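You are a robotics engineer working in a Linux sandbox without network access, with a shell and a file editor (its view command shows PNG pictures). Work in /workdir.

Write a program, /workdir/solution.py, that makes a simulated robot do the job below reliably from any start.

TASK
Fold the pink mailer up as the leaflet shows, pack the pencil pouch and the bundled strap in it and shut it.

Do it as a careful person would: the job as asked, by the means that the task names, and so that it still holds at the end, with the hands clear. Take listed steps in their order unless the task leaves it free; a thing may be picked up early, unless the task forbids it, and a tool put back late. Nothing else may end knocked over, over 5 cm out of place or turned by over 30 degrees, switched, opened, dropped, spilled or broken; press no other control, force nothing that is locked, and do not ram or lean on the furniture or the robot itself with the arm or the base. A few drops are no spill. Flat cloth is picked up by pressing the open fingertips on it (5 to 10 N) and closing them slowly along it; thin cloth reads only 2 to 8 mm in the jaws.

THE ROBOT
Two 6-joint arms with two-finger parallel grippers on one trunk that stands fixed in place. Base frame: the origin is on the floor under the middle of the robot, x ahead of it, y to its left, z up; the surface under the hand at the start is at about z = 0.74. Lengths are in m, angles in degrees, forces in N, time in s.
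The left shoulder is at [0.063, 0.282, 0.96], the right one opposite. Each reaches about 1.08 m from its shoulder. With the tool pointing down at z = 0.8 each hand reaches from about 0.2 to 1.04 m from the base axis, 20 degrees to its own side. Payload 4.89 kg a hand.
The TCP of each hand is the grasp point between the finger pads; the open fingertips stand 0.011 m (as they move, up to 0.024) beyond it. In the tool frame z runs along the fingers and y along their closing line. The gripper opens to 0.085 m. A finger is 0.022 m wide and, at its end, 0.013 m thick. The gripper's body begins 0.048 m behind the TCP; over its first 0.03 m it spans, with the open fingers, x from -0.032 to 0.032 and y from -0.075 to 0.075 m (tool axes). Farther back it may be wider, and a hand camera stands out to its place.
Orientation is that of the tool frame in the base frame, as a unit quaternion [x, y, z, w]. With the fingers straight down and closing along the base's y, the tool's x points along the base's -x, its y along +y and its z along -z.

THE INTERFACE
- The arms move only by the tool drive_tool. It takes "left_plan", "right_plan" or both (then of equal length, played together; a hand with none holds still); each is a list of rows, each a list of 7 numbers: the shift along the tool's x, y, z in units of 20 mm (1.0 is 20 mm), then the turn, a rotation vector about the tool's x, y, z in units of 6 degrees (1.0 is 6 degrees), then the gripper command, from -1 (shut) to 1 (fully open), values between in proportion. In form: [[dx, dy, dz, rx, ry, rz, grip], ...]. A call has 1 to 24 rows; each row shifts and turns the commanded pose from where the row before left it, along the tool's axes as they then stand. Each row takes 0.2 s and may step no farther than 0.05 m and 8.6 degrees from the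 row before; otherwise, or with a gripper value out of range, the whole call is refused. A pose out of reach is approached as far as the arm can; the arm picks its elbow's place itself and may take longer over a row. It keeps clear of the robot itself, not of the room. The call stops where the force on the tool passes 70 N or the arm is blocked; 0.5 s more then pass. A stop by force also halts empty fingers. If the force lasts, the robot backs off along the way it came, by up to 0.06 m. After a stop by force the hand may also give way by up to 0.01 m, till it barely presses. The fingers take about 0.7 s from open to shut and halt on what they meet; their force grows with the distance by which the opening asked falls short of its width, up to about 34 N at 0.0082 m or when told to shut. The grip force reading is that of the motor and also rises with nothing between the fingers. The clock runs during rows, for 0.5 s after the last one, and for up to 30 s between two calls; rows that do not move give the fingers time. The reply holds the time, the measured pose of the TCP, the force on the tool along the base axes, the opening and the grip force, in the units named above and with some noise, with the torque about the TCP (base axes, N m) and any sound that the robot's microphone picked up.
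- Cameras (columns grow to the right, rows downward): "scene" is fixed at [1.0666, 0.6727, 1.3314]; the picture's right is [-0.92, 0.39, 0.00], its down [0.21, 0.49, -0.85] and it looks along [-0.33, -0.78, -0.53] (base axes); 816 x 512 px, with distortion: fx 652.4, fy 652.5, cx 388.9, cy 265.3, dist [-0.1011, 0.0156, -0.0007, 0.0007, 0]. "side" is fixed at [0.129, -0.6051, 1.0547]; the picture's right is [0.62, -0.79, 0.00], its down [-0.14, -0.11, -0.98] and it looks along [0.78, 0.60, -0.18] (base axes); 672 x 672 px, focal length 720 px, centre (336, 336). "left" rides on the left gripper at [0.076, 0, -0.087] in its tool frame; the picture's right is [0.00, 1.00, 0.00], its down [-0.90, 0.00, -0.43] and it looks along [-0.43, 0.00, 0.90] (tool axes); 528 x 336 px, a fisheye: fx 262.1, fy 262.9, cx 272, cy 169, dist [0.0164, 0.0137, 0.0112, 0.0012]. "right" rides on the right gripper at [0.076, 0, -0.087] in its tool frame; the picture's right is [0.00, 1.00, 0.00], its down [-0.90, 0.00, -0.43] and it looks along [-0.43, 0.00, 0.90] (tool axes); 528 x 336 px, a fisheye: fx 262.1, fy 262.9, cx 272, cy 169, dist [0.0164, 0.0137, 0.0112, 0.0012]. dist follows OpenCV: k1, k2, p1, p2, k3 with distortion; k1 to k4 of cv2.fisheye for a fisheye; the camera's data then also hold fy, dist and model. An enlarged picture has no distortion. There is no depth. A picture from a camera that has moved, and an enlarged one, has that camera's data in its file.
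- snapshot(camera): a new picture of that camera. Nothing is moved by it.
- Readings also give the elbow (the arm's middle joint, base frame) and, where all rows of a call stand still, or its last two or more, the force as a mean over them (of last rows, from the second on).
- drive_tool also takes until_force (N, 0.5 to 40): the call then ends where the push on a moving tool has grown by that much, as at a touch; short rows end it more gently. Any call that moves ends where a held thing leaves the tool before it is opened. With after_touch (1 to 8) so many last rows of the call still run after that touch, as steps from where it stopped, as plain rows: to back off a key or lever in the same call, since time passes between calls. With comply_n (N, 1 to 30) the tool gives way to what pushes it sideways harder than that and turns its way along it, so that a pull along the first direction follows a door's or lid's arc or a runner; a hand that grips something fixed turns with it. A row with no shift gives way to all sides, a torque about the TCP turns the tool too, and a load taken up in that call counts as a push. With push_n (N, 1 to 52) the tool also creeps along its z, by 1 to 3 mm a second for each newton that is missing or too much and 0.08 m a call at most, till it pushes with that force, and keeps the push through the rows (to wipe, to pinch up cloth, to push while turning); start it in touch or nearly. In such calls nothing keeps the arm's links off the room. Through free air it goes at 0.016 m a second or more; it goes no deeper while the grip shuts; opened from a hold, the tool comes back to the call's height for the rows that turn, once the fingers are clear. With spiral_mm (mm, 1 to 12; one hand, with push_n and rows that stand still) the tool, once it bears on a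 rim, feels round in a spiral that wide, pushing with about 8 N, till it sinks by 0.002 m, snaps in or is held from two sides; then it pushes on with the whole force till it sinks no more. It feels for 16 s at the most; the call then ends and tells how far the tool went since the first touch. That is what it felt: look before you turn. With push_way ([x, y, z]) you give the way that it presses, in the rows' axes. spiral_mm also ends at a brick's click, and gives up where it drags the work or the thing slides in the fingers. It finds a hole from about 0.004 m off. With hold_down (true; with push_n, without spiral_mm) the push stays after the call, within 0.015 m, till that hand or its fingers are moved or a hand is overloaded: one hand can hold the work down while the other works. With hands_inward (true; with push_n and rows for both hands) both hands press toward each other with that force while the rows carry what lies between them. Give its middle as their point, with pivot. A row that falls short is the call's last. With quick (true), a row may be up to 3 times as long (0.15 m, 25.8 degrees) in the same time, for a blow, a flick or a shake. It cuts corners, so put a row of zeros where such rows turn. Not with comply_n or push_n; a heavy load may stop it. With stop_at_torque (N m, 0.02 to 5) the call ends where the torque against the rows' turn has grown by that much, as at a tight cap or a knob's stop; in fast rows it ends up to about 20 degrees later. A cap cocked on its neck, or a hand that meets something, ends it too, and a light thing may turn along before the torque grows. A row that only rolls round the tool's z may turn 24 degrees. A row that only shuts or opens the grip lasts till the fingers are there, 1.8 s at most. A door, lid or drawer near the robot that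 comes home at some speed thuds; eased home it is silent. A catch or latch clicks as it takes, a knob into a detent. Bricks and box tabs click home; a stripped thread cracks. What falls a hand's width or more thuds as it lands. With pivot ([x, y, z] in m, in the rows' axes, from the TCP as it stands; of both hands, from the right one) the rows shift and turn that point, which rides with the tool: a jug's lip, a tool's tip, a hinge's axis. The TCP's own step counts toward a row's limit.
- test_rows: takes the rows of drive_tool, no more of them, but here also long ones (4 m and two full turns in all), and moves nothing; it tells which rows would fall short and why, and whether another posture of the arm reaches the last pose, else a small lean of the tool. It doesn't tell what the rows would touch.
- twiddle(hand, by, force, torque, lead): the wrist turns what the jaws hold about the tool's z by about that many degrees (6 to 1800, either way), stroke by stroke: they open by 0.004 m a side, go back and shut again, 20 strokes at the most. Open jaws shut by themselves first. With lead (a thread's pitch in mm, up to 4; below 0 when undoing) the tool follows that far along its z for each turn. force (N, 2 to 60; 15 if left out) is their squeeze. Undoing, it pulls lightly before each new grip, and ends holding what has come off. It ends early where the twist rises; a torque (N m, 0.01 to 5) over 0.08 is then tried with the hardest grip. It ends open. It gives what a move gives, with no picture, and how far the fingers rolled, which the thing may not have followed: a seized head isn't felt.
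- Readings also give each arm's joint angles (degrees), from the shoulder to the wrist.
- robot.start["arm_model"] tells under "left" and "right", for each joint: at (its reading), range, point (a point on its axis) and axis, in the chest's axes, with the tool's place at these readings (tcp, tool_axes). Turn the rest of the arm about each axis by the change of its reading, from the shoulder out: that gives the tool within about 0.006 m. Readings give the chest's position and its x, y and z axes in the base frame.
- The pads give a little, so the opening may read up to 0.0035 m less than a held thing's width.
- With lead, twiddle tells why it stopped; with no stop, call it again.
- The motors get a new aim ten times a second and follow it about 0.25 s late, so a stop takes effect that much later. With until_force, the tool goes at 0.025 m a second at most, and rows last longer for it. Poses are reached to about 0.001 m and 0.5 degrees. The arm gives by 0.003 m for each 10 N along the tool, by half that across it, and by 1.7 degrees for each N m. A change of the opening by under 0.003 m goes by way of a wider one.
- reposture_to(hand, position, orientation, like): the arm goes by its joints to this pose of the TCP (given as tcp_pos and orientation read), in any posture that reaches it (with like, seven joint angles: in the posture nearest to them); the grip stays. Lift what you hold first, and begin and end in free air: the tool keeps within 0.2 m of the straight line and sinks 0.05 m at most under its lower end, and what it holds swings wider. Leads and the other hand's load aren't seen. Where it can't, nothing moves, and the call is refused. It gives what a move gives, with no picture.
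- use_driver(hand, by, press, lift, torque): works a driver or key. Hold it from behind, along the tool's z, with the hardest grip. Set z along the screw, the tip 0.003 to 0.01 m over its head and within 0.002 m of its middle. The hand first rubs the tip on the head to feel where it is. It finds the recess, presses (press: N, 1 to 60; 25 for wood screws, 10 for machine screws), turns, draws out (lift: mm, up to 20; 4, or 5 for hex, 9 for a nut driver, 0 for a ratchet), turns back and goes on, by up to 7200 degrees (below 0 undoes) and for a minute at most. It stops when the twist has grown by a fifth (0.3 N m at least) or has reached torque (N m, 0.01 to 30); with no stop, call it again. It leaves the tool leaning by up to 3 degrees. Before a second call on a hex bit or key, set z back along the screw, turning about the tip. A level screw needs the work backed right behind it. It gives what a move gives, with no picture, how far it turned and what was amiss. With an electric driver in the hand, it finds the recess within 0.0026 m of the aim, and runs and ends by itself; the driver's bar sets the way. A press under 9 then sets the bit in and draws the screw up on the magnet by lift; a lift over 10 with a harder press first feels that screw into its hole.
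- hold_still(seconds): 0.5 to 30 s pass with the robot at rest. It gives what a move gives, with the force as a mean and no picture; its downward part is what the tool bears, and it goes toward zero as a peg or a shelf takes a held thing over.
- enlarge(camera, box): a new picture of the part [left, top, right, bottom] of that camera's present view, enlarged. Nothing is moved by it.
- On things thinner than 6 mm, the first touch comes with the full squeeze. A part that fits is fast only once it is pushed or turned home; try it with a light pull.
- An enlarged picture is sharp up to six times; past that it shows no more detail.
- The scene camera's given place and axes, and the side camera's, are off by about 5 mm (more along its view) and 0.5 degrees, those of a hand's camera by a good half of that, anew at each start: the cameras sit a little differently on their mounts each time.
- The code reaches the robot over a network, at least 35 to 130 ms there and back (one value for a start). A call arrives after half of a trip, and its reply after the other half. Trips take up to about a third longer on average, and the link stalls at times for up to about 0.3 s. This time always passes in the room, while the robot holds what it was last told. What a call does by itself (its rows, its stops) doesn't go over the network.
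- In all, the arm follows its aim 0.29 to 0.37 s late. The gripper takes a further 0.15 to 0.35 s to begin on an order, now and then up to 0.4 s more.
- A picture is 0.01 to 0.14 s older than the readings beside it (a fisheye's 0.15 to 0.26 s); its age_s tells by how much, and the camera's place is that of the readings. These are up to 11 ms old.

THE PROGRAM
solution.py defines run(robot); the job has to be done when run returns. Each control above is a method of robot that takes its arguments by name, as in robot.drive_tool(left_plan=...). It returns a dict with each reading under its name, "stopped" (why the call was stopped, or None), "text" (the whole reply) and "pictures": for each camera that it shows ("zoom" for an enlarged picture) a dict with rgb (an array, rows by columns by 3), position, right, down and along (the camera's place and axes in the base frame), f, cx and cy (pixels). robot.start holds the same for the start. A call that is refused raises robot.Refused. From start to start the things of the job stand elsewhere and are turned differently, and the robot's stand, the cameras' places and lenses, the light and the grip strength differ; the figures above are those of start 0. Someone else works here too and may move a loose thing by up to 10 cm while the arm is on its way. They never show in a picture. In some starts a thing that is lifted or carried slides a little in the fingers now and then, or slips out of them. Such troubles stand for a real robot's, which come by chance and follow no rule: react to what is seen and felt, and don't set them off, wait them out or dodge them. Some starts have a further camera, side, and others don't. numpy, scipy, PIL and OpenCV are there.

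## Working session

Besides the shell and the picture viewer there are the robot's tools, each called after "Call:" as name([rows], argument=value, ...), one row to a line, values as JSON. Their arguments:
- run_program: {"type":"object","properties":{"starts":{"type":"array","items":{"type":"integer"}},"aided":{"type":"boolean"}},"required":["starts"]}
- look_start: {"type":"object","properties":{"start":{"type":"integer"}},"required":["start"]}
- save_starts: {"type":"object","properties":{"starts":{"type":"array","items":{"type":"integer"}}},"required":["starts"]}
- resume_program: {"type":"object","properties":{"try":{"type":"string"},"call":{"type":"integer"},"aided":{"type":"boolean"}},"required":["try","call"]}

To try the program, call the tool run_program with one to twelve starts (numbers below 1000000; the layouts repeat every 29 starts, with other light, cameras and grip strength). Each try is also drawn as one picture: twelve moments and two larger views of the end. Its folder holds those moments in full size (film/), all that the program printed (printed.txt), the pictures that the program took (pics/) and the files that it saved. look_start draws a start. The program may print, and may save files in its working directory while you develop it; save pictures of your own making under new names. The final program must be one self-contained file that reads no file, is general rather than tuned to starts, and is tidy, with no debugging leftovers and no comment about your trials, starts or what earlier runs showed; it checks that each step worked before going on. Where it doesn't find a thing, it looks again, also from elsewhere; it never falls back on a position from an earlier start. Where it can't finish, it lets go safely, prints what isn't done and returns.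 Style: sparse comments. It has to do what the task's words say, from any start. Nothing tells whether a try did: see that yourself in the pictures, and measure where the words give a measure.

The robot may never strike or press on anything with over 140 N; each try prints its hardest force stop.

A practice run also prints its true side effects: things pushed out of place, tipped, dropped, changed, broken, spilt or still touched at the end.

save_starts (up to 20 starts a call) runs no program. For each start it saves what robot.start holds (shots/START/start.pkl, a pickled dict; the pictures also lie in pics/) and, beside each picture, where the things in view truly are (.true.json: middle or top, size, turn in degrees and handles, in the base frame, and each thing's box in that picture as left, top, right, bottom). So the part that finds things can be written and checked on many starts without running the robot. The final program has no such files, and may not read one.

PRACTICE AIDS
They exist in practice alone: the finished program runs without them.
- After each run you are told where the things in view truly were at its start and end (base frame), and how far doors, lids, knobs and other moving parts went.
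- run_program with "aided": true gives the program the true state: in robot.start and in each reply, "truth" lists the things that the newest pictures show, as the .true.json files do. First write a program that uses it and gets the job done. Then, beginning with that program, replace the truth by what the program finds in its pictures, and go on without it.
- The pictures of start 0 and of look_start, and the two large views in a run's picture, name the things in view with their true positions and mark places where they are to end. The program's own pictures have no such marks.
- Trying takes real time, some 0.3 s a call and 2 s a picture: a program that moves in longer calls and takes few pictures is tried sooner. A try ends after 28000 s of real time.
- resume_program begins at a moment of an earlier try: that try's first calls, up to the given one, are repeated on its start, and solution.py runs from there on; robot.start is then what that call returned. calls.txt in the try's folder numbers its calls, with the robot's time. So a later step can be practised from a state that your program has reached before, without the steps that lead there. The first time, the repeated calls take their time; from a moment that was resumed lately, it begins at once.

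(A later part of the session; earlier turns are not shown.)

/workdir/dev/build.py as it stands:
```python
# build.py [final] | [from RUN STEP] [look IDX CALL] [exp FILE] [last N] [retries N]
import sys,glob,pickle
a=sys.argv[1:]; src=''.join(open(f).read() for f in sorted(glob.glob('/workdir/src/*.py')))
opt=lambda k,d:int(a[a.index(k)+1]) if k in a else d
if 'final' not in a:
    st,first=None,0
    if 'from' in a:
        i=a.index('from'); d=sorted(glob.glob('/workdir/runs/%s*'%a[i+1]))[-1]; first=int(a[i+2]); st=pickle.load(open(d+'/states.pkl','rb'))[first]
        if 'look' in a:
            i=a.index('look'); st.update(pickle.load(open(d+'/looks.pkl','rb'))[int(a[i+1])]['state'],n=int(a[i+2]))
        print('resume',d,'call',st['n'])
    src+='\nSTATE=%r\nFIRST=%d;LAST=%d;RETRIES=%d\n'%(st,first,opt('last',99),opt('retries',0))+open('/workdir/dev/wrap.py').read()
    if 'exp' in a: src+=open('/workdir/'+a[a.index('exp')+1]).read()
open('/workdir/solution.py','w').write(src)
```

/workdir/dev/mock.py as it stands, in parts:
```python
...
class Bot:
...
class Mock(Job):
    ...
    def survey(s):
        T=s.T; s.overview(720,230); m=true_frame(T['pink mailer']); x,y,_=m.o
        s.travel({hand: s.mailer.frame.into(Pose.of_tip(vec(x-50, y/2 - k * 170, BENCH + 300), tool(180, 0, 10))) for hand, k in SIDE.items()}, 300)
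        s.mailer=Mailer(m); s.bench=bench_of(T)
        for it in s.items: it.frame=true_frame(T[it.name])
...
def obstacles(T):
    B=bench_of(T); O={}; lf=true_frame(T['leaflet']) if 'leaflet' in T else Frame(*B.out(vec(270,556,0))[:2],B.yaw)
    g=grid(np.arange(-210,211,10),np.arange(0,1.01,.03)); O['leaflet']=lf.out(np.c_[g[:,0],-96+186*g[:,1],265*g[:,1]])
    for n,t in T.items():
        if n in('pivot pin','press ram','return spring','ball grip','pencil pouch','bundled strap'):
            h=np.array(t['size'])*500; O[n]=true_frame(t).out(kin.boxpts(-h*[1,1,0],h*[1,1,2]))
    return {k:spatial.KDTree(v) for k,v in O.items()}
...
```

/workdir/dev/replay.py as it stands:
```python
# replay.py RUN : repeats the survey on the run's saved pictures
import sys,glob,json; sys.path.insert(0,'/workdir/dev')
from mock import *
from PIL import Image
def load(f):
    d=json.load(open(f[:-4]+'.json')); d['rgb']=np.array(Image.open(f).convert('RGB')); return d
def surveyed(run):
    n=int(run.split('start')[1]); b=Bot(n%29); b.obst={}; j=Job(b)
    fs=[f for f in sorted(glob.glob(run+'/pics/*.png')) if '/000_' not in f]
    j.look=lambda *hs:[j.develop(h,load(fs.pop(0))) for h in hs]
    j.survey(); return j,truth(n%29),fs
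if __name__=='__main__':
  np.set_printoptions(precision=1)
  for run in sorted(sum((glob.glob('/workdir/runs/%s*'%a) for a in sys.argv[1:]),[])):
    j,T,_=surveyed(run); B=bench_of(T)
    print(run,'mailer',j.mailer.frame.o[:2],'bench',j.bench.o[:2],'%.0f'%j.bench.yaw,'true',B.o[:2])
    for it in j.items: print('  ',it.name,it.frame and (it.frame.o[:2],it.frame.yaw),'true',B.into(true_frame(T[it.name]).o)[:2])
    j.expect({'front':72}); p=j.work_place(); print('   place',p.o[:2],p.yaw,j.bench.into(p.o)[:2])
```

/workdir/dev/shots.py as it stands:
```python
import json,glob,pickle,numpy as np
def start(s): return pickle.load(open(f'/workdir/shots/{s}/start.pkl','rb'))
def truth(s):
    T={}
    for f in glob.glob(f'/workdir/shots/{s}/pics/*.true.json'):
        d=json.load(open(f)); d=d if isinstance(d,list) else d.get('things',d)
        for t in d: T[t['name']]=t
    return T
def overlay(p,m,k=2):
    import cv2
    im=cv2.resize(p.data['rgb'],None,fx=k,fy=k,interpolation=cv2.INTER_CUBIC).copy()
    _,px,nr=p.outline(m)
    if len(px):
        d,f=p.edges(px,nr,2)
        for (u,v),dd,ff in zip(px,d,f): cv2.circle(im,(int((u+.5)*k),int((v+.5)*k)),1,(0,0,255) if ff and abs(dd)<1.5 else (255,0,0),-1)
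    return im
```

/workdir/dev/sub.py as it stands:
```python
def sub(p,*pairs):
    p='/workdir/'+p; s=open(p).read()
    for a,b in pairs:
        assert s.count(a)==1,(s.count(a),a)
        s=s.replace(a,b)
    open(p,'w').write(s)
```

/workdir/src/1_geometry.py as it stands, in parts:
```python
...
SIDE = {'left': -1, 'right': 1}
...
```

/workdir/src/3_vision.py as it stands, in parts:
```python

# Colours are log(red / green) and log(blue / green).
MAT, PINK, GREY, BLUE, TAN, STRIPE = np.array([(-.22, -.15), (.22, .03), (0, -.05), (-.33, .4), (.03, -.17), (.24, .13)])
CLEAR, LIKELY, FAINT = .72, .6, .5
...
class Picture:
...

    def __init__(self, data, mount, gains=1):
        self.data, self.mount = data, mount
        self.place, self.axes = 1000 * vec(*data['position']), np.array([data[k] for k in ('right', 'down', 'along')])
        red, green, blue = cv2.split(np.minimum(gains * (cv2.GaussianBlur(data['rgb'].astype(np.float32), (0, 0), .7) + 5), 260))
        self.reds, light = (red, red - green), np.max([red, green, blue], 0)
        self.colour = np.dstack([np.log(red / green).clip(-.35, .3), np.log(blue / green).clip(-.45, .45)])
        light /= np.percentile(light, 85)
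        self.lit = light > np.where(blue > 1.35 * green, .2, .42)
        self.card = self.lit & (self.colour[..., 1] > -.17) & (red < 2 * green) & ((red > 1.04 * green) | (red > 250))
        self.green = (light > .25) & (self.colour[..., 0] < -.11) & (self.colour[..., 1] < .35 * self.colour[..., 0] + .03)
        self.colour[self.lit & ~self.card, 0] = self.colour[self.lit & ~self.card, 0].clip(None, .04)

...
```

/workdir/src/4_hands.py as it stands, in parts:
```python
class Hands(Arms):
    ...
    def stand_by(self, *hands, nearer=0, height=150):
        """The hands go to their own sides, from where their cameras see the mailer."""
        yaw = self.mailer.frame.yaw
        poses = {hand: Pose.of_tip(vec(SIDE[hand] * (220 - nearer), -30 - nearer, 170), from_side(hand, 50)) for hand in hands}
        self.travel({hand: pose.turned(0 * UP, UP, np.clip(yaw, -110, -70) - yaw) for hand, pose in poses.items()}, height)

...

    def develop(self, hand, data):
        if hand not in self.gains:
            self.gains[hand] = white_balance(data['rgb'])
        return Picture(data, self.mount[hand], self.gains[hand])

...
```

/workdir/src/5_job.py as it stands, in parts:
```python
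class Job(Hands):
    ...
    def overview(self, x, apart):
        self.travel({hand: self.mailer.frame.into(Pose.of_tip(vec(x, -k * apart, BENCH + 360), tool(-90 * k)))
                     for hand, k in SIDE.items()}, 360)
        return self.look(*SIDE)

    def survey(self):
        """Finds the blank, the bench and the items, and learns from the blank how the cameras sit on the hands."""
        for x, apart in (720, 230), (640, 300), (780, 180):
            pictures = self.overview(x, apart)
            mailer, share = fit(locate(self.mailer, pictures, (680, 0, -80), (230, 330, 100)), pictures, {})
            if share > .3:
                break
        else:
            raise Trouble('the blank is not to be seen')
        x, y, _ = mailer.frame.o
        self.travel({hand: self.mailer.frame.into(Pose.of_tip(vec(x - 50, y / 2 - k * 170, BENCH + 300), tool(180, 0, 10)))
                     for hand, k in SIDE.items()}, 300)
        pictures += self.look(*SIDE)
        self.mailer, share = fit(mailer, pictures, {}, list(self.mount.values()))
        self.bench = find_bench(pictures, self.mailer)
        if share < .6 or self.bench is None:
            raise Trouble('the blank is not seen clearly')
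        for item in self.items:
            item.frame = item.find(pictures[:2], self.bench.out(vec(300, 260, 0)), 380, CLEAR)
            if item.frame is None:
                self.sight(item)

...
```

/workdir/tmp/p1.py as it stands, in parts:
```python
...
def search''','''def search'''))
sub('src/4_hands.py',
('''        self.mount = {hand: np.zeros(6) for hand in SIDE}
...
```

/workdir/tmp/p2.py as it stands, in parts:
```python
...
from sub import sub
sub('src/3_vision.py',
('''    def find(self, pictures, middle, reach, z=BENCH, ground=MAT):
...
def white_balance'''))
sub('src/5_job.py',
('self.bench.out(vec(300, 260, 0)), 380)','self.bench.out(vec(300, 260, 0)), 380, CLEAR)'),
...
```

```bash
cd /workdir; python dev/build.py final; cp solution.py tmp/final_v5.py
for r in runs/087_*; do echo "== $r"; grep -h "^SEE" $r/log.txt | grep -o "\(True\|False\) \[[^]]*\]" | awk '{gsub(/[][,]/,""); printf "%s%s ", ($1=="False"?"F":""), $NF} END {print ""}'; grep -h "^ITEM" $r/log.txt | cut -c1-70 | sed 's/ITEM //; s/pencil //; s/bundled //; s/ at.*//' | tr '\n' ';'; echo; done; grep -n -B22 "^TROUBLE" runs/087_start1009/log.txt | cut -c1-230
```

```text
== runs/087_start1009
0.94 0.98 0.89 0.97 0.95 0.92 0.9 0.94 0.9 0.94 0.93 0.87 0.95 0.95 0.85 0.79 0.9 0.76 0.62 0.79 0.75 0.82 0.79 0.76 0.86 0.84 0.85 0.87 0.88 0.91 0.81 
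L1 pouch err [ 1.8 -0.2] -0;L1 strap err [ 1.3 -2.9] -1;L27 pouch err [ 2.4 -0. ] -0;L31 strap err [ 0.2 -1.3] -0;
== runs/087_start1025
0.99 0.75 0.84 0.73 0.96 0.95 0.93 0.88 0.87 0.89 0.89 0.9 0.94 0.93 0.87 0.81 0.83 0.86 0.85 0.93 0.88 0.86 0.86 0.87 0.87 0.91 0.8 
L1 pouch err [-0.9  0.7] 0;L1 strap err [-0.7 -3.1] -0;L23 pouch err [0.4 0.1] 0;L27 strap err [-1.2 -2.1] 0;
== runs/087_start1030
0.93 0.82 0.89 0.8 0.91 0.92 0.94 0.92 0.93 0.91 0.95 0.94 0.89 0.91 0.92 0.91 0.82 0.86 0.89 0.88 0.88 0.91 0.93 0.87 0.95 0.95 0.82 
L2 pouch err [0.1 1.4] 1;L2 strap err [1.4 1.3] -0;L24 pouch err [0.9 0.3] -0;L25 pouch err [-1.6 -0. ] -0;L29 strap err [ 0.7 -1.8] 0;
== runs/087_start1035
0.91 0.82 0.9 0.87 0.97 0.96 0.92 0.81 0.92 0.93 0.95 0.93 0.88 0.89 0.89 0.93 0.8 0.84 0.9 0.96 0.88 0.89 0.88 0.85 0.89 0.89 0.79 
L1 pouch err [1.5 0.6] -0;L1 strap err [1.2 1.7] 1;L23 pouch err [0.2 0.5] -1;L27 strap err [-2.2 -1.2] -1;L28 strap err [-2.   0.8] 0;L29 strap err [-0.  -0.4] -0;
== runs/087_start1053
0.99 0.9 0.88 0.93 0.92 0.91 0.75 0.94 0.9 0.96 0.94 0.84 0.96 0.95 0.9 0.81 0.91 0.89 0.95 0.91 0.92 0.92 0.85 0.94 0.96 0.83 
L1 pouch err [-0.8  0.9] -0;L1 strap err [-0.4 -0.1] 0;L22 pouch err [-1.3  0. ] -0;L26 strap err [-0.8 -1. ] 0;
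== runs/087_start1063
0.95 0.98 0.95 0.93 0.92 0.9 0.89 0.93 0.87 0.89 0.91 0.86 0.89 0.92 0.9 0.81 0.88 0.88 0.9 0.93 0.92 0.91 0.9 0.9 0.91 0.87 
L1 pouch err [1.2 0.3] 0;L1 strap err [-0.2 -0.7] 1;L22 pouch err [-0.3 -0.1] 0;L26 strap err [-0.3 -1.3] 0;
== runs/087_start1084
0.91 0.8 0.83 0.8 0.92 0.91 0.96 0.88 0.92 0.89 0.92 0.93 0.83 0.88 0.91 0.86 0.77 0.86 0.83 0.94 0.93 0.9 0.94 0.85 0.89 0.91 0.85 
L1 pouch err [2.4 0.8] 0;L1 strap err [ 0.2 -0.3] 1;L23 pouch err [0.2 0.6] 1;L27 strap err [-0.3  0. ] 1;
== runs/087_start485474
0.96 0.75 0.76 0.96 0.88 0.9 0.82 0.92 0.87 0.9 0.92 0.9 0.92 0.91 0.89 0.96 0.89 0.88 0.94 0.9 0.92 0.9 0.87 0.93 0.92 0.9 
L1 pouch err [-0.3 -1.6] 1;L1 strap err [2.5 1.4] -1;L22 pouch err [-1.9 -0.4] 1;L26 strap err [ 0.7 -1.6] -1;
112-  #131 first_side:1174/clasp_ears:1073 l [-89.   9.  20.] w3.6 F [-1.  2.  2.] box -1.0 -1.2 y0.4 t0 | f=84 b=81 lfe=90 lbe=90 rfe=84 rbe=76  
113-  #132 first_side:1174/clasp_ears:1073 l [-89.   8.  20.] w3.6 F [-1.  2.  2.] box -1.0 -1.2 y0.4 t0 | f=84 b=81 lfe=90 lbe=90 rfe=84 rbe=76  
114-  #133 first_side:1174/clasp_ears:1074 r [ 30. -59.  37.] w50.2 F [-0. -0.  0.] box -1.0 -1.2 y0.4 t0 | f=84 b=81 lfe=90 lbe=90 rfe=84 rbe=76  
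115-  #134 first_side:1174/clasp_ears:1074 r [ 59. -64.  84.] w50.2 F [ 0.  0. -0.] box -1.1 -2.2 y0.4 t0 | f=84 b=82 lfe=90 lbe=90 rfe=84 rbe=76  
116-  #135 first_side:1174/clasp_ears:1076 l [-88.   8.  20.] w3.6 F [-2. -2.  7.] box -0.0 -1.3 y0.4 t0 | f=84 b=82 lfe=90 lbe=90 rfe=84 rbe=76  
117-  #136 first_side:1174/clasp_ears:1076 l [-87.   7.  18.] w3.6 F [-1. -1. 10.] box -0.0 -1.3 y0.4 t0 | f=85 b=84 lfe=91 lbe=91 rfe=84 rbe=76  
118-  #137 first_side:1174/clasp_ears:1076 l [-87.   7.  16.] w3.6 F [-2. -3. 11.] box -0.0 -1.3 y0.6 t0 | f=86 b=86 lfe=91 lbe=91 rfe=84 rbe=76  
119-  #138 first_side:1174/clasp_ears:1076 l [-87.   7.  16.] w3.6 F [-3. -3. 10.] box -0.0 -1.3 y0.6 t0 | f=86 b=87 lfe=91 lbe=91 rfe=84 rbe=76  
120-  #139 first_side:1174/clasp_ears:1076 l [-87.   7.  16.] w3.6 F [-1.  1.  3.] box -0.0 -1.3 y0.4 t0 | f=86 b=87 lfe=90 lbe=90 rfe=84 rbe=76  
121-  #140 first_side:1174/clasp_ears:1078 r [220. -32. 171.] w0.0 F [-1. -1. -1.] box -0.1 -2.3 y0.6 t0 | f=86 b=87 lfe=90 lbe=90 rfe=84 rbe=76  
122-SEE #142 L16 first_side:1174/clasp_ears:1078 True [0.85, 0.85] box 0.5 -0.8 y0.2 t0 | f=86 b=87 lfe=90 lbe=90 rfe=84(75) rbe=76
123-  #143 175/roll_side:1138/raise_side:1105 l [-91.   7.  32.] w2.7 F [ 0.  1. -1.] box -2.5 -1.6 y0.2 t8 | f=86 b=87 lfe=90 lbe=90 rfe=84  
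124-  #144 175/roll_side:1138/raise_side:1106 r [163.  -3.  15.] w0.0 F [-0.  0. -1.] box -3.6 -3.6 y-2.1 t9 | f=71 b=85 lfe=91 lbe=92 rbe=76 ro=4  
125-  #145 175/roll_side:1138/raise_side:1107 l [-87.   9.  15.] w3.1 F [-0. -1.  9.] box -0.5 -1.7 y-1.5 t2 | b=87 lfe=92 lbe=92 rfe=84 rbe=76 ro=24 rt=9 ri=7  
126-  #146 175/roll_side:1138/raise_side:1108 r [146.  -2.  38.] w0.0 F [ 0.  0. -2.] box -1.5 -1.7 y-1.8 t1 | b=87 lfe=92 lbe=92 rfe=84 rbe=82 ro=40 rt=4  
127-SEE #148 L17 :1138/raise_side:1110/confirm:1119 True [0.75, 0.79] box 2.1 1.5 y-0.9 t1 | b=87(85) lfe=92(90) lbe=92 rfe=84(75) rbe=82(75) ro=40(43) rt=4(-1)
128-  #149 175/roll_side:1138/raise_side:1111 r [94. -2. 91.] w0.0 F [ 1. -0. -0.] box -0.6 -2.7 y-2.1 t0 | b=87 lfe=92 lbe=92 rfe=90 rbe=90 ro=90 rt=5 ri=4  
129-  #150 175/roll_side:1138/raise_side:1112 r [57. -1. 76.] w0.0 F [0. 1. 3.] box -1.5 -1.7 y-1.8 t0 | lfe=92 lbe=92 rfe=99 rbe=90 ro=90 rt=58 ri=13  
130-  #151 175/roll_side:1138/raise_side:1113 r [90. -2. 73.] w67.2 F [-1. -1.  2.] box -1.5 -1.7 y-1.8 t0 | b=87 lfe=92 lbe=92 rfe=95 rbe=89 ro=88 rt=65 ri=10  
131-  #152 175/roll_side:1138/raise_side:1114 r [80. -2. 57.] w57.0 F [ 0. -0.  4.] box -1.5 -1.7 y-1.8 t0 | b=87 lfe=92 lbe=92 rfe=99 rbe=89 ro=89 rt=68 ri=15  
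132-  #153 first_side:1175/roll_side:1141 r [74. -2. 55.] w47.4 F [-0. -1.  4.] box -1.5 -1.7 y-1.8 t0 | b=88 lfe=92 lbe=92 rfe=101 rbe=90 ro=90 rt=66 ri=25  
133-  #154 first_side:1175/roll_side:1142 r [80. -1. 21.] w36.7 F [-11.   2.  10.] box 5.5 -2.0 y-1.2 t0 | b=88 lfe=84 lbe=85 rfe=89 rbe=89 ro=89 rt=38 ri=108  
134:TROUBLE #154 the right wall does not roll in ['first_side:1175', 'roll_side:1146'] box 5.5 -2.0 y-1.2 t0 | b=88 lfe=84 lbe=85 rfe=89 rbe=89 ro=89 rt=38 ri=108
```

```bash
cd /workdir; cat > tmp/p3.py <<'E'
import sys; sys.path.insert(0,'dev')
from sub import sub
sub('src/3_vision.py',("mount, gains=1):","mount, gains):"),
("""# Colours are log(red / green) and log(blue / green).
""","""# Colours are log(red / green) and log(blue / green); scores are correlations with a pattern of colours.
"""))
sub('src/4_hands.py',("""    def develop(self, hand, data):
""","""    def develop(self, hand, data):
        \"\"\"A camera's first picture sets its white balance.\"\"\"
"""))
sub('src/5_job.py',("""        for x, apart in (720, 230), (640, 300), (780, 180):
            pictures = self.overview(x, apart)
""","""        for x, apart in (720, 230), (640, 300), (780, 180):
            self.gains.clear()
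            pictures = self.overview(x, apart)
"""))
E
python tmp/p3.py; python dev/build.py final; cp solution.py tmp/final_v5.py; diff tmp/final_v4.py solution.py; awk 'length>130' solution.py; python -m pyflakes solution.py 2>&1 | head; python dev/replay.py 087_start1009 087_start1030
python - <<'E'
import random
random.seed(505)
L=[22,1,10,14,16,2,9,18,19,13,5,27]
print([29*random.randrange(2000,34000)+l for l in L])
L=[0,3,4,6,7,8,11,12,15,17,20,21]
print([29*random.randrange(2000,34000)+l for l in L])
L=[23,24,25,26,28]+[random.randrange(29) for _ in range(7)]
print([29*random.randrange(2000,34000)+l for l in L])
E
```

```text
383a384,399
> # Colours are log(red / green) and log(blue / green); scores are correlations with a pattern of colours.
> MAT, PINK, GREY, BLUE, TAN, STRIPE = np.array([(-.22, -.15), (.22, .03), (0, -.05), (-.33, .4), (.03, -.17), (.24, .13)])
> CLEAR, LIKELY, FAINT = .72, .6, .5
> 
> 
> def white_balance(rgb):
>     """The gains that give the green mat its usual colour in a picture of the bench."""
>     logs = np.log(cv2.GaussianBlur(rgb.astype(np.float32), (0, 0), 2) + 5).reshape(-1, 3)
>     logs = logs[logs.max(1) > np.percentile(logs.max(1), 85) - 1]
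>     colours = logs[:, ::2] - logs[:, 1:2]
>     green = -colours.sum(1)
>     cast = np.median(colours[np.abs(green - np.percentile(green, 95)) < .08], 0) - MAT
>     cast = np.insert(cast.clip(-.3, .3), 1, 0)
>     return np.exp(cast.max() - cast).astype(np.float32)
> 
> 
387c403
<     def __init__(self, data, mount):
---
>     def __init__(self, data, mount, gains):
390c406
<         red, green, blue = cv2.split(cv2.GaussianBlur(data['rgb'].astype(np.float32), (0, 0), .7) + 5)
---
>         red, green, blue = cv2.split(np.minimum(gains * (cv2.GaussianBlur(data['rgb'].astype(np.float32), (0, 0), .7) + 5), 260))
475,477d490
< MAT, PINK, GREY, BLUE, TAN, STRIPE = np.array([(-.22, -.15), (.22, .03), (0, -.05), (-.33, .4), (.03, -.17), (.24, .13)])
< 
< 
592,593c605,606
<     def find(self, pictures, middle, reach, z=BENCH, ground=MAT):
<         """The frame under the item, or None."""
---
>     def find(self, pictures, middle, reach, least, z=BENCH, ground=MAT):
>         """The frame under the item, or None if no place scores so well."""
596c609
<         return Frame(*place, z) if score > (.6 if ground is MAT else .5) else None
---
>         return Frame(*place, z) if score > least else None
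629c642
<         self.mount = {hand: np.zeros(6) for hand in SIDE}
---
>         self.mount, self.gains = {hand: np.zeros(6) for hand in SIDE}, {}
748c761,767
<         return [Picture(self.robot.snapshot(camera=hand)['pictures'][hand], self.mount[hand]) for hand in hands]
---
>         return [self.develop(hand, self.robot.snapshot(camera=hand)['pictures'][hand]) for hand in hands]
> 
>     def develop(self, hand, data):
>         """A camera's first picture sets its white balance."""
>         if hand not in self.gains:
>             self.gains[hand] = white_balance(data['rgb'])
>         return Picture(data, self.mount[hand], self.gains[hand])
825a845
>             self.gains.clear()
841c861
<             item.frame = item.find(pictures[:2], self.bench.out(vec(300, 260, 0)), 380)
---
>             item.frame = item.find(pictures[:2], self.bench.out(vec(300, 260, 0)), 380, CLEAR)
1172,1173c1192,1195
<         for x, apart in (720, 230), (800, 180), (620, 300):
<             item.frame = item.find(self.overview(x, apart), self.bench.out(vec(320, 260, 0)), 420)
---
>         pictures = []
>         for x, apart, least in (720, 230, CLEAR), (800, 180, CLEAR), (620, 300, LIKELY):
>             pictures += self.overview(x, apart)
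>             item.frame = item.find(pictures, self.bench.out(vec(320, 260, 0)), 420, least)
1228c1250
<         before, item.frame = item.frame, item.find(self.look(hand), item.frame.o, 130)
---
>         before, item.frame = item.frame, item.find(self.look(hand), item.frame.o, 130, LIKELY)
1269c1291
<         return item.find(pictures, self.mailer.frame.o, 50, BENCH + floor, PINK) is not None
---
>         return item.find(pictures, self.mailer.frame.o, 50, FAINT, BENCH + floor, PINK) is not None
1342c1364
<         self.require(hand + ' wing', 75)
---
>         self.require(hand + ' wing', 65)
1358c1380
<         self.require(hand + ' wing', 75)
---
>         self.require(hand + ' wing', 65)
python3.13: No module named pyflakes
/workdir/runs/087_start1009 mailer [689.3 -99.3] bench [534.  193.8] -90 true [535. 180.]
   pencil pouch (array([874.7, 126.2]), np.float64(-37.5)) true [ 55. 341.]
   bundled strap (array([ 755.1, -364.4]), np.float64(11.625)) true [547. 222.]
   place [613.4 -36.4] -90.15546767448886 [230.  80.]
/workdir/runs/087_start1030 mailer [741.6 115.8] bench [579.4 339.4] -90 true [585. 330.]
   pencil pouch (array([942. , 228.6]), np.float64(4.875)) true [100. 357.]
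   bundled strap (array([ 920.4, -206.1]), np.float64(-9.75)) true [535. 337.]
   place [660.7  49.7] -89.73359185931669 [290.  80.]
[200180, 302065, 860324, 342533, 324555, 379206, 724748, 504908, 337289, 565194, 813455, 565005]
[670509, 390894, 115482, 444605, 969448, 836658, 859020, 638621, 442294, 622038, 566999, 675083]
[944350, 491922, 294868, 173504, 76936, 339352, 324455, 194584, 260448, 173968, 783184, 468048]
```

```bash
cd /workdir; cat > tmp/t2.py <<'E'
import sys; sys.path.insert(0,'/workdir/dev')
from mock import *
for n in range(29):
    b=Bot(n); j=Mock(b); j.T=truth(n)
    try: b.obst=obstacles(j.T)
    except Exception as e: print(n,'no obstacles',e); continue
    j.survey(); b.notes.clear(); b.stage='sight'
    try:
        for x,a in (720,230),(800,180),(620,300): j.overview(x,a)
        j.stand_by(*SIDE); r='ok'
    except Trouble as e: r=str(e)
    if r!='ok' or b.notes: print(n,r,[(k[1],v[0]) for k,v in b.notes.items()])
print('done')
E
python tmp/t2.py
```

```text
done
```

Call:
run_program(starts=[200180,302065,860324,342533,324555,379206,724748,504908,337289,565194,813455,565005], aided=false)

```text
start 200180: the program ran to its end; ended at 1080 s after 494 calls; force stops 0; side effects: order box on the floor; picture: runs/088_start200180/film.png
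truly, at the start (base frame, m): pink mailer middle [0.719, -0.144, 0.741], turned -76.0 degrees; pencil pouch middle [0.722, 0.123, 0.749], turned -10.0 degrees; pink mailer inside top [0.723, -0.143, 0.743], turned -76.0 degrees; bundled strap middle [0.91, -0.325, 0.748], turned -155.0 degrees; press ram middle [0.815, -0.47, 0.791], turned -90.0 degrees; pivot pin middle [0.665, -0.47, 0.763], turned -90.0 degrees; return spring middle [0.735, -0.47, 0.755], turned -90.0 degrees; pink mailer left inner wall middle [0.673, 0.035, 0.741], turned to 0.0 degrees (shut 90.0, open 0.0); ball grip middle [0.665, -0.555, 0.758], turned -90.0 degrees; pink mailer left wall top middle [0.681, 0.004, 0.741], turned to 0.0 degrees (shut 90.0, open 0.0); pink mailer left front ear middle [0.612, -0.057, 0.741], turned to -0.0 degrees (shut 90.0, open 0.0); upper die middle [0.735, -0.555, 0.752], turned -90.0 degrees; lower die middle [0.815, -0.528, 0.762], turned -90.0 degrees; pink mailer left outer wall middle [0.689, -0.028, 0.741], turned to -0.0 degrees (shut 90.0, open 0.0); depth stop middle [0.815, -0.582, 0.771], turned -90.0 degrees; die block middle [0.815, -0.526, 0.751], turned -90.0 degrees
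truly, at the end (base frame, m): pink mailer middle [0.457, -0.307, 0.065], turned 61.0 degrees; pencil pouch middle [0.373, -0.157, 0.035], turned 105.0 degrees; pink mailer inside top [0.457, -0.307, 0.061], turned 61.0 degrees; bundled strap middle [0.352, -0.222, 0.011], turned 61.0 degrees
truly, parts that move: pink mailer left inner wall turns from 90 (shut) to 0 (open) degrees: 0 at the start, -0.1 to 109.4 on the way, 88.8 at the end; pink mailer left wall top turns from 90 (shut) to 0 (open) degrees: 0 at the start, 0 to 93.5 on the way, 90.5 at the end; pink mailer left front ear turns from 90 (shut) to 0 (open) degrees: -0 at the start, -1.2 to 154.6 on the way, 89.4 at the end; pink mailer left outer wall turns from 90 (shut) to 0 (open) degrees: -0 at the start, -0 to 90.4 on the way, 89.5 at the end; pink mailer right outer wall turns from 90 (shut) to 0 (open) degrees: -0 at the start, -0.1 to 90.4 on the way, 89.6 at the end; pink mailer right front ear turns from 90 (shut) to 0 (open) degrees: -0 at the start, -1.2 to 155 on the way, 89.4 at the end; pink mailer right wall top turns from 90 (shut) to 0 (open) degrees: 0 at the start, 0 to 96.4 on the way, 94.9 at the end; pink mailer right inner wall turns from 90 (shut) to 0 (open) degrees: 0 at the start, 0 to 109.4 on the way, 84.8 at the end
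Trying again, as the left hand does not hold what it should.
Trying again, as the right hand did not get to its place.
Trying again, as a flap catches on a wall.
Trying again, as a flap catches on a wall.
Trying again, as a flap catches on a wall.
Trying again, as a flap catches on a wall.
Trying again, as a flap catches on a wall.
Stopped, as a flap catches on a wall. Not done: shutting the lid.

start 302065: the program ran to its end; ended at 654 s after 322 calls; force stops 0; side effects: none; picture: runs/088_start302065/film.png
truly, at the start (base frame, m): pink mailer middle [0.562, -0.038, 0.741], turned -44.0 degrees; pencil pouch middle [0.57, 0.246, 0.749], turned 22.0 degrees; pink mailer inside top [0.565, -0.035, 0.743], turned -44.0 degrees; bundled strap middle [0.868, -0.076, 0.748], turned -49.0 degrees; pink mailer left lid wing middle [0.604, 0.152, 0.741], turned to 0.0 degrees (shut 90.0, open 0.0); pink mailer right front ear middle [0.586, -0.174, 0.741], turned to -0.0 degrees (shut 90.0, open 0.0); pink mailer left back ear middle [0.539, 0.098, 0.741], turned to 0.0 degrees (shut 90.0, open 0.0); pink mailer right wall top middle [0.673, -0.144, 0.741], turned to 0.0 degrees (shut 90.0, open 0.0); pink mailer right inner wall middle [0.696, -0.166, 0.741], turned to 0.0 degrees (shut 90.0, open 0.0); pink mailer right outer wall middle [0.649, -0.121, 0.741], turned to -0.0 degrees (shut 90.0, open 0.0); pink mailer left inner wall middle [0.429, 0.091, 0.741], turned to 0.0 degrees (shut 90.0, open 0.0); pink mailer front wall middle [0.505, -0.098, 0.741], turned to 0.0 degrees (shut 90.0, open 0.0); pink mailer left wall top middle [0.452, 0.068, 0.741], turned to 0.0 degrees (shut 90.0, open 0.0); pink mailer right back ear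 middle [0.699, -0.056, 0.741], turned to 0.0 degrees (shut 90.0, open 0.0); pink mailer tuck flap middle [0.731, 0.138, 0.741], turned to -0.0 degrees (shut 90.0, open 0.0); pink mailer left outer wall middle [0.475, 0.046, 0.741], turned to -0.0 degrees (shut 90.0, open 0.0)
truly, at the end (base frame, m): pink mailer middle [0.522, -0.03, 0.741], turned -78.0 degrees; pencil pouch middle [0.515, -0.029, 0.752], turned -78.0 degrees; pink mailer inside top [0.526, -0.029, 0.743], turned -78.0 degrees; bundled strap middle [0.516, -0.03, 0.769], turned -78.0 degrees; pink mailer left wall top middle [0.503, 0.056, 0.8], turned to 93.8 degrees (shut 90.0, open 0.0); pink mailer right wall top middle [0.541, -0.116, 0.801], turned to 89.3 degrees (shut 90.0, open 0.0); pink mailer left outer wall middle [0.502, 0.059, 0.771], turned to 89.5 degrees (shut 90.0, open 0.0); pink mailer left front ear middle [0.472, 0.048, 0.771], turned to 89.4 degrees (shut 90.0, open 0.0); pink mailer right outer wall middle [0.542, -0.119, 0.771], turned to 89.5 degrees (shut 90.0, open 0.0); pink mailer right front ear middle [0.51, -0.123, 0.771], turned to 89.4 degrees (shut 90.0, open 0.0); pink mailer left lid wing middle [0.506, 0.048, 0.777], turned to 90.0 degrees (shut 90.0, open 0.0); pink mailer right lid wing middle [0.54, -0.108, 0.777], turned to 89.0 degrees (shut 90.0, open 0.0); pink mailer left inner wall middle [0.504, 0.052, 0.771], turned to 85.5 degrees (shut 90.0, open 0.0); pink mailer right inner wall middle [0.54, -0.112, 0.772], turned to 90.0 degrees (shut 90.0, open 0.0); pink mailer right back ear middle [0.57, -0.109, 0.769], turned to 89.5 degrees (shut 90.0, open 0.0); pink mailer left back ear middle [0.532, 0.062, 0.769], turned to 89.5 degrees (shut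 90.0, open 0.0)
truly, parts that move: pink mailer left lid wing turns from 90 (shut) to 0 (open) degrees: 0 at the start, -0.6 to 172 on the way, 90 at the end; pink mailer right front ear turns from 90 (shut) to 0 (open) degrees: -0 at the start, -1.2 to 148 on the way, 89.4 at the end; pink mailer left back ear turns from 90 (shut) to 0 (open) degrees: 0 at the start, -31.4 to 150.6 on the way, 89.5 at the end; pink mailer right wall top turns from 90 (shut) to 0 (open) degrees: 0 at the start, 0 to 93.1 on the way, 89.3 at the end; pink mailer right inner wall turns from 90 (shut) to 0 (open) degrees: 0 at the start, 0 to 108.8 on the way, 90 at the end; pink mailer right outer wall turns from 90 (shut) to 0 (open) degrees: -0 at the start, -0.1 to 90.4 on the way, 89.5 at the end; pink mailer left inner wall turns from 90 (shut) to 0 (open) degrees: 0 at the start, 0 to 102.1 on the way, 85.5 at the end; pink mailer front wall turns from 90 (shut) to 0 (open) degrees: 0 at the start, 0 to 93.8 on the way, 86 at the end
The mailer is folded, packed and shut.

start 860324: the program ran to its end; ended at 685 s after 324 calls; force stops 0; side effects: none; picture: runs/088_start860324/film.png
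truly, at the start (base frame, m): pink mailer middle [0.638, -0.105, 0.741], turned -21.0 degrees; pencil pouch middle [0.588, 0.25, 0.749], turned 11.0 degrees; pink mailer inside top [0.639, -0.101, 0.743], turned -21.0 degrees; bundled strap middle [0.905, -0.101, 0.748], turned 78.0 degrees; pink mailer front wall middle [0.608, -0.182, 0.741], turned to 0.0 degrees (shut 90.0, open 0.0); leaflet middle [0.837, 0.279, 0.873], turned -42.0 degrees; pink mailer right front ear middle [0.712, -0.221, 0.741], turned to -0.0 degrees (shut 90.0, open 0.0); pink mailer left front ear middle [0.505, -0.142, 0.741], turned to -0.0 degrees (shut 90.0, open 0.0); pink mailer tuck flap middle [0.725, 0.123, 0.741], turned to -0.0 degrees (shut 90.0, open 0.0); pink mailer left lid wing middle [0.603, 0.086, 0.741], turned to 0.0 degrees (shut 90.0, open 0.0); pink mailer lid middle [0.697, 0.05, 0.741], turned to -0.0 degrees (shut 90.0, open 0.0); pivot pin middle [0.838, -0.321, 0.763], turned -45.0 degrees; pink mailer right outer wall middle [0.75, -0.148, 0.741], turned to -0.0 degrees (shut 90.0, open 0.0); pink mailer left outer wall middle [0.526, -0.062, 0.741], turned to -0.0 degrees (shut 90.0, open 0.0); pink mailer right wall top middle [0.781, -0.16, 0.741], turned to 0.0 degrees (shut 90.0, open 0.0); pink mailer left back ear middle [0.564, 0.012, 0.741], turned to 0.0 degrees (shut 90.0, open 0.0)
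truly, at the end (base frame, m): pink mailer middle [0.556, -0.062, 0.741], turned -73.0 degrees; pencil pouch middle [0.549, -0.061, 0.752], turned -73.0 degrees; pink mailer inside top [0.56, -0.06, 0.743], turned -73.0 degrees; bundled strap middle [0.55, -0.063, 0.769], turned 107.0 degrees; pink mailer right wall top middle [0.582, -0.146, 0.8], turned to 92.8 degrees (shut 90.0, open 0.0); pink mailer left wall top middle [0.531, 0.022, 0.8], turned to 90.5 degrees (shut 90.0, open 0.0); pink mailer right outer wall middle [0.583, -0.149, 0.771], turned to 89.5 degrees (shut 90.0, open 0.0); pink mailer left outer wall middle [0.53, 0.026, 0.771], turned to 89.5 degrees (shut 90.0, open 0.0); pink mailer right front ear middle [0.551, -0.155, 0.771], turned to 89.4 degrees (shut 90.0, open 0.0); pink mailer left front ear middle [0.5, 0.013, 0.771], turned to 89.4 degrees (shut 90.0, open 0.0); pink mailer right lid wing middle [0.58, -0.138, 0.777], turned to 89.0 degrees (shut 90.0, open 0.0); pink mailer left lid wing middle [0.534, 0.015, 0.777], turned to 89.4 degrees (shut 90.0, open 0.0); pink mailer right inner wall middle [0.581, -0.142, 0.771], turned to 86.5 degrees (shut 90.0, open 0.0); pink mailer left inner wall middle [0.532, 0.019, 0.771], turned to 88.8 degrees (shut 90.0, open 0.0); pink mailer right back ear middle [0.61, -0.137, 0.769], turned to 89.5 degrees (shut 90.0, open 0.0); pink mailer left back ear middle [0.56, 0.031, 0.769], turned to 89.5 degrees (shut 90.0, open 0.0)
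truly, parts that move: pink mailer front wall turns from 90 (shut) to 0 (open) degrees: 0 at the start, 0 to 96.5 on the way, 86.2 at the end; pink mailer right front ear turns from 90 (shut) to 0 (open) degrees: -0 at the start, -1.1 to 151.8 on the way, 89.4 at the end; pink mailer left front ear turns from 90 (shut) to 0 (open) degrees: -0 at the start, -1.1 to 156.7 on the way, 89.4 at the end; pink mailer tuck flap turns from 90 (shut) to 0 (open) degrees: -0 at the start, -0 to 113.9 on the way, 88.3 at the end; pink mailer left lid wing turns from 90 (shut) to 0 (open) degrees: 0 at the start, 0 to 171.7 on the way, 89.4 at the end; pink mailer lid turns from 90 (shut) to 0 (open) degrees: -0 at the start, -5.4 to 95.7 on the way, 91.2 at the end; pink mailer right outer wall turns from 90 (shut) to 0 (open) degrees: -0 at the start, -0.2 to 90.4 on the way, 89.5 at the end; pink mailer left outer wall turns from 90 (shut) to 0 (open) degrees: -0 at the start, -0 to 90.4 on the way, 89.5 at the end
The mailer is folded, packed and shut.

start 342533: the program ran to its end; ended at 764 s after 368 calls; force stops 0; side effects: none; picture: runs/088_start342533/film.png
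truly, at the start (base frame, m): pink mailer middle [0.594, -0.061, 0.741], turned -59.0 degrees; pencil pouch middle [0.602, 0.24, 0.749], turned 114.0 degrees; pink mailer inside top [0.598, -0.059, 0.743], turned -59.0 degrees; bundled strap middle [0.925, -0.064, 0.748], turned 174.0 degrees; pink mailer left inner wall middle [0.499, 0.098, 0.741], turned to 0.0 degrees (shut 90.0, open 0.0); pink mailer left wall top middle [0.516, 0.07, 0.741], turned to 0.0 degrees (shut 90.0, open 0.0); pink mailer left back ear middle [0.608, 0.076, 0.741], turned to 0.0 degrees (shut 90.0, open 0.0); pink mailer left outer wall middle [0.532, 0.042, 0.741], turned to -0.0 degrees (shut 90.0, open 0.0); pink mailer left lid wing middle [0.685, 0.111, 0.741], turned to 0.0 degrees (shut 90.0, open 0.0); pivot pin middle [0.838, -0.322, 0.763], turned -45.0 degrees; pink mailer right inner wall middle [0.689, -0.221, 0.741], turned to 0.0 degrees (shut 90.0, open 0.0); pink mailer left front ear middle [0.467, -0.008, 0.741], turned to -0.0 degrees (shut 90.0, open 0.0); pink mailer right wall top middle [0.673, -0.193, 0.741], turned to 0.0 degrees (shut 90.0, open 0.0); ball grip middle [0.898, -0.382, 0.758], turned -45.0 degrees; return spring middle [0.887, -0.272, 0.755], turned -45.0 degrees; pink mailer right outer wall middle [0.656, -0.165, 0.741], turned to -0.0 degrees (shut 90.0, open 0.0)
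truly, at the end (base frame, m): pink mailer middle [0.527, -0.037, 0.741], turned -74.0 degrees; pencil pouch middle [0.519, -0.037, 0.752], turned -74.0 degrees; pink mailer inside top [0.531, -0.036, 0.743], turned -74.0 degrees; bundled strap middle [0.519, -0.039, 0.769], turned -74.0 degrees; pink mailer left wall top middle [0.504, 0.047, 0.8], turned to 91.7 degrees (shut 90.0, open 0.0); pink mailer right wall top middle [0.551, -0.122, 0.8], turned to 90.8 degrees (shut 90.0, open 0.0); pink mailer left outer wall middle [0.503, 0.05, 0.771], turned to 89.5 degrees (shut 90.0, open 0.0); pink mailer left front ear middle [0.473, 0.038, 0.771], turned to 89.4 degrees (shut 90.0, open 0.0); pink mailer right outer wall middle [0.552, -0.125, 0.771], turned to 89.5 degrees (shut 90.0, open 0.0); pink mailer right front ear middle [0.52, -0.13, 0.771], turned to 89.4 degrees (shut 90.0, open 0.0); pink mailer left lid wing middle [0.506, 0.04, 0.777], turned to 89.0 degrees (shut 90.0, open 0.0); pink mailer left inner wall middle [0.505, 0.043, 0.771], turned to 87.6 degrees (shut 90.0, open 0.0); pink mailer right lid wing middle [0.55, -0.114, 0.777], turned to 89.8 degrees (shut 90.0, open 0.0); pink mailer right inner wall middle [0.55, -0.118, 0.771], turned to 88.6 degrees (shut 90.0, open 0.0); pink mailer left back ear middle [0.532, 0.055, 0.769], turned to 89.5 degrees (shut 90.0, open 0.0); pink mailer right back ear middle [0.58, -0.114, 0.769], turned to 89.5 degrees (shut 90.0, open 0.0)
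truly, parts that move: pink mailer left inner wall turns from 90 (shut) to 0 (open) degrees: 0 at the start, 0 to 103.3 on the way, 87.6 at the end; pink mailer left wall top turns from 90 (shut) to 0 (open) degrees: 0 at the start, 0 to 93.8 on the way, 91.7 at the end; pink mailer left back ear turns from 90 (shut) to 0 (open) degrees: 0 at the start, -32.2 to 152.6 on the way, 89.5 at the end; pink mailer left outer wall turns from 90 (shut) to 0 (open) degrees: -0 at the start, -0 to 90.4 on the way, 89.5 at the end; pink mailer left lid wing turns from 90 (shut) to 0 (open) degrees: 0 at the start, -1.2 to 165.4 on the way, 89 at the end; pink mailer right inner wall turns from 90 (shut) to 0 (open) degrees: 0 at the start, 0 to 109.5 on the way, 88.6 at the end; pink mailer left front ear turns from 90 (shut) to 0 (open) degrees: -0 at the start, -1.3 to 153 on the way, 89.4 at the end; pink mailer right wall top turns from 90 (shut) to 0 (open) degrees: 0 at the start, 0 to 94 on the way, 90.8 at the end
Trying again, as a finger has met the bundled strap.
The mailer is folded, packed and shut.

start 324555: the program ran to its end; ended at 732 s after 371 calls; force stops 0; side effects: none; picture: runs/088_start324555/film.png
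truly, at the start (base frame, m): pink mailer middle [0.673, -0.091, 0.741], turned -14.0 degrees; pencil pouch middle [0.601, 0.253, 0.749], turned -33.0 degrees; pink mailer inside top [0.674, -0.087, 0.743], turned -14.0 degrees; bundled strap middle [0.945, -0.077, 0.748], turned -135.0 degrees; pink mailer left front ear middle [0.545, -0.144, 0.741], turned to -0.0 degrees (shut 90.0, open 0.0); leaflet middle [0.877, 0.233, 0.873], turned -50.0 degrees; pink mailer front wall middle [0.653, -0.172, 0.741], turned to 0.0 degrees (shut 90.0, open 0.0); pink mailer tuck flap middle [0.732, 0.145, 0.741], turned to -0.0 degrees (shut 90.0, open 0.0); pink mailer left outer wall middle [0.556, -0.062, 0.741], turned to -0.0 degrees (shut 90.0, open 0.0); pink mailer left lid wing middle [0.615, 0.094, 0.741], turned to 0.0 degrees (shut 90.0, open 0.0); pink mailer left wall top middle [0.524, -0.054, 0.741], turned to 0.0 degrees (shut 90.0, open 0.0); pink mailer left inner wall middle [0.493, -0.046, 0.741], turned to 0.0 degrees (shut 90.0, open 0.0); pink mailer lid middle [0.713, 0.069, 0.741], turned to -0.0 degrees (shut 90.0, open 0.0); pink mailer right front ear middle [0.761, -0.198, 0.741], turned to -0.0 degrees (shut 90.0, open 0.0); pink mailer left back ear middle [0.585, 0.015, 0.741], turned to 0.0 degrees (shut 90.0, open 0.0); pink mailer back wall middle [0.693, -0.01, 0.741], turned to -0.0 degrees (shut 90.0, open 0.0)
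truly, at the end (base frame, m): pink mailer middle [0.518, -0.036, 0.741], turned -74.0 degrees; pencil pouch middle [0.509, -0.031, 0.752], turned -74.0 degrees; pink mailer inside top [0.521, -0.035, 0.743], turned -74.0 degrees; bundled strap middle [0.512, -0.039, 0.769], turned -74.0 degrees; pink mailer left wall top middle [0.493, 0.048, 0.8], turned to 92.6 degrees (shut 90.0, open 0.0); pink mailer right wall top middle [0.542, -0.12, 0.8], turned to 91.3 degrees (shut 90.0, open 0.0); pink mailer left outer wall middle [0.493, 0.051, 0.771], turned to 89.5 degrees (shut 90.0, open 0.0); pink mailer left front ear middle [0.463, 0.039, 0.771], turned to 89.4 degrees (shut 90.0, open 0.0); pink mailer right outer wall middle [0.543, -0.124, 0.771], turned to 89.5 degrees (shut 90.0, open 0.0); pink mailer right front ear middle [0.511, -0.129, 0.771], turned to 89.4 degrees (shut 90.0, open 0.0); pink mailer left lid wing middle [0.496, 0.041, 0.777], turned to 89.0 degrees (shut 90.0, open 0.0); pink mailer right lid wing middle [0.54, -0.112, 0.777], turned to 89.3 degrees (shut 90.0, open 0.0); pink mailer left inner wall middle [0.494, 0.045, 0.771], turned to 86.7 degrees (shut 90.0, open 0.0); pink mailer right inner wall middle [0.541, -0.117, 0.771], turned to 88.0 degrees (shut 90.0, open 0.0); pink mailer right back ear middle [0.57, -0.112, 0.769], turned to 89.5 degrees (shut 90.0, open 0.0); pink mailer left back ear middle [0.522, 0.056, 0.769], turned to 89.5 degrees (shut 90.0, open 0.0)
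truly, parts that move: pink mailer left front ear turns from 90 (shut) to 0 (open) degrees: -0 at the start, -1.1 to 155.8 on the way, 89.4 at the end; pink mailer front wall turns from 90 (shut) to 0 (open) degrees: 0 at the start, 0 to 98 on the way, 86.6 at the end; pink mailer tuck flap turns from 90 (shut) to 0 (open) degrees: -0 at the start, -0 to 114.7 on the way, 88.1 at the end; pink mailer left outer wall turns from 90 (shut) to 0 (open) degrees: -0 at the start, -0 to 90.4 on the way, 89.5 at the end; pink mailer left lid wing turns from 90 (shut) to 0 (open) degrees: 0 at the start, -0.4 to 166.7 on the way, 89 at the end; pink mailer left wall top turns from 90 (shut) to 0 (open) degrees: 0 at the start, 0 to 93.9 on the way, 92.6 at the end; pink mailer left inner wall turns from 90 (shut) to 0 (open) degrees: 0 at the start, 0 to 109 on the way, 86.7 at the end; pink mailer lid turns from 90 (shut) to 0 (open) degrees: -0 at the start, -5.2 to 96.3 on the way, 91.4 at the end
Trying again, as the right hand does not hold what it should.
The mailer is folded, packed and shut.

start 379206: the program ran to its end; ended at 701 s after 342 calls; force stops 0; side effects: none; picture: runs/088_start379206/film.png
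truly, at the start (base frame, m): pink mailer middle [0.642, -0.134, 0.741], turned -98.0 degrees; pencil pouch middle [0.853, 0.101, 0.749], turned 6.0 degrees; pink mailer inside top [0.646, -0.135, 0.743], turned -98.0 degrees; bundled strap middle [0.89, -0.322, 0.748], turned 102.0 degrees; pink mailer right inner wall middle [0.614, -0.318, 0.741], turned to 0.0 degrees (shut 90.0, open 0.0); pivot pin middle [0.665, -0.47, 0.763], turned -90.0 degrees; pink mailer right wall top middle [0.619, -0.286, 0.741], turned to 0.0 degrees (shut 90.0, open 0.0); pink mailer right outer wall middle [0.624, -0.254, 0.741], turned to -0.0 degrees (shut 90.0, open 0.0); pink mailer right front ear middle [0.544, -0.232, 0.741], turned to -0.0 degrees (shut 90.0, open 0.0); return spring middle [0.735, -0.47, 0.755], turned -90.0 degrees; ball grip middle [0.665, -0.555, 0.758], turned -90.0 degrees; pink mailer right back ear middle [0.706, -0.256, 0.741], turned to 0.0 degrees (shut 90.0, open 0.0); press ram middle [0.815, -0.47, 0.791], turned -90.0 degrees; pink mailer left inner wall middle [0.669, 0.049, 0.741], turned to 0.0 degrees (shut 90.0, open 0.0); pink mailer left front ear middle [0.577, -0.012, 0.741], turned to -0.0 degrees (shut 90.0, open 0.0); upper die middle [0.735, -0.555, 0.752], turned -90.0 degrees
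truly, at the end (base frame, m): pink mailer middle [0.616, -0.084, 0.741], turned -87.0 degrees; pencil pouch middle [0.608, -0.084, 0.752], turned -87.0 degrees; pink mailer inside top [0.62, -0.084, 0.743], turned -87.0 degrees; bundled strap middle [0.608, -0.084, 0.769], turned -87.0 degrees; pink mailer left wall top middle [0.612, 0.003, 0.8], turned to 91.6 degrees (shut 90.0, open 0.0); pink mailer right wall top middle [0.62, -0.172, 0.8], turned to 91.7 degrees (shut 90.0, open 0.0); pink mailer left outer wall middle [0.612, 0.007, 0.771], turned to 89.5 degrees (shut 90.0, open 0.0); pink mailer left front ear middle [0.58, 0.002, 0.771], turned to 89.4 degrees (shut 90.0, open 0.0); pink mailer right outer wall middle [0.62, -0.175, 0.771], turned to 89.5 degrees (shut 90.0, open 0.0); pink mailer right front ear middle [0.588, -0.173, 0.771], turned to 89.4 degrees (shut 90.0, open 0.0); pink mailer left lid wing middle [0.613, -0.004, 0.777], turned to 89.0 degrees (shut 90.0, open 0.0); pink mailer left inner wall middle [0.612, 0.0, 0.771], turned to 87.7 degrees (shut 90.0, open 0.0); pink mailer right lid wing middle [0.621, -0.164, 0.777], turned to 89.0 degrees (shut 90.0, open 0.0); pink mailer right inner wall middle [0.62, -0.168, 0.771], turned to 87.7 degrees (shut 90.0, open 0.0); pink mailer left back ear middle [0.642, 0.005, 0.769], turned to 89.5 degrees (shut 90.0, open 0.0); pink mailer right back ear middle [0.65, -0.17, 0.769], turned to 89.5 degrees (shut 90.0, open 0.0)
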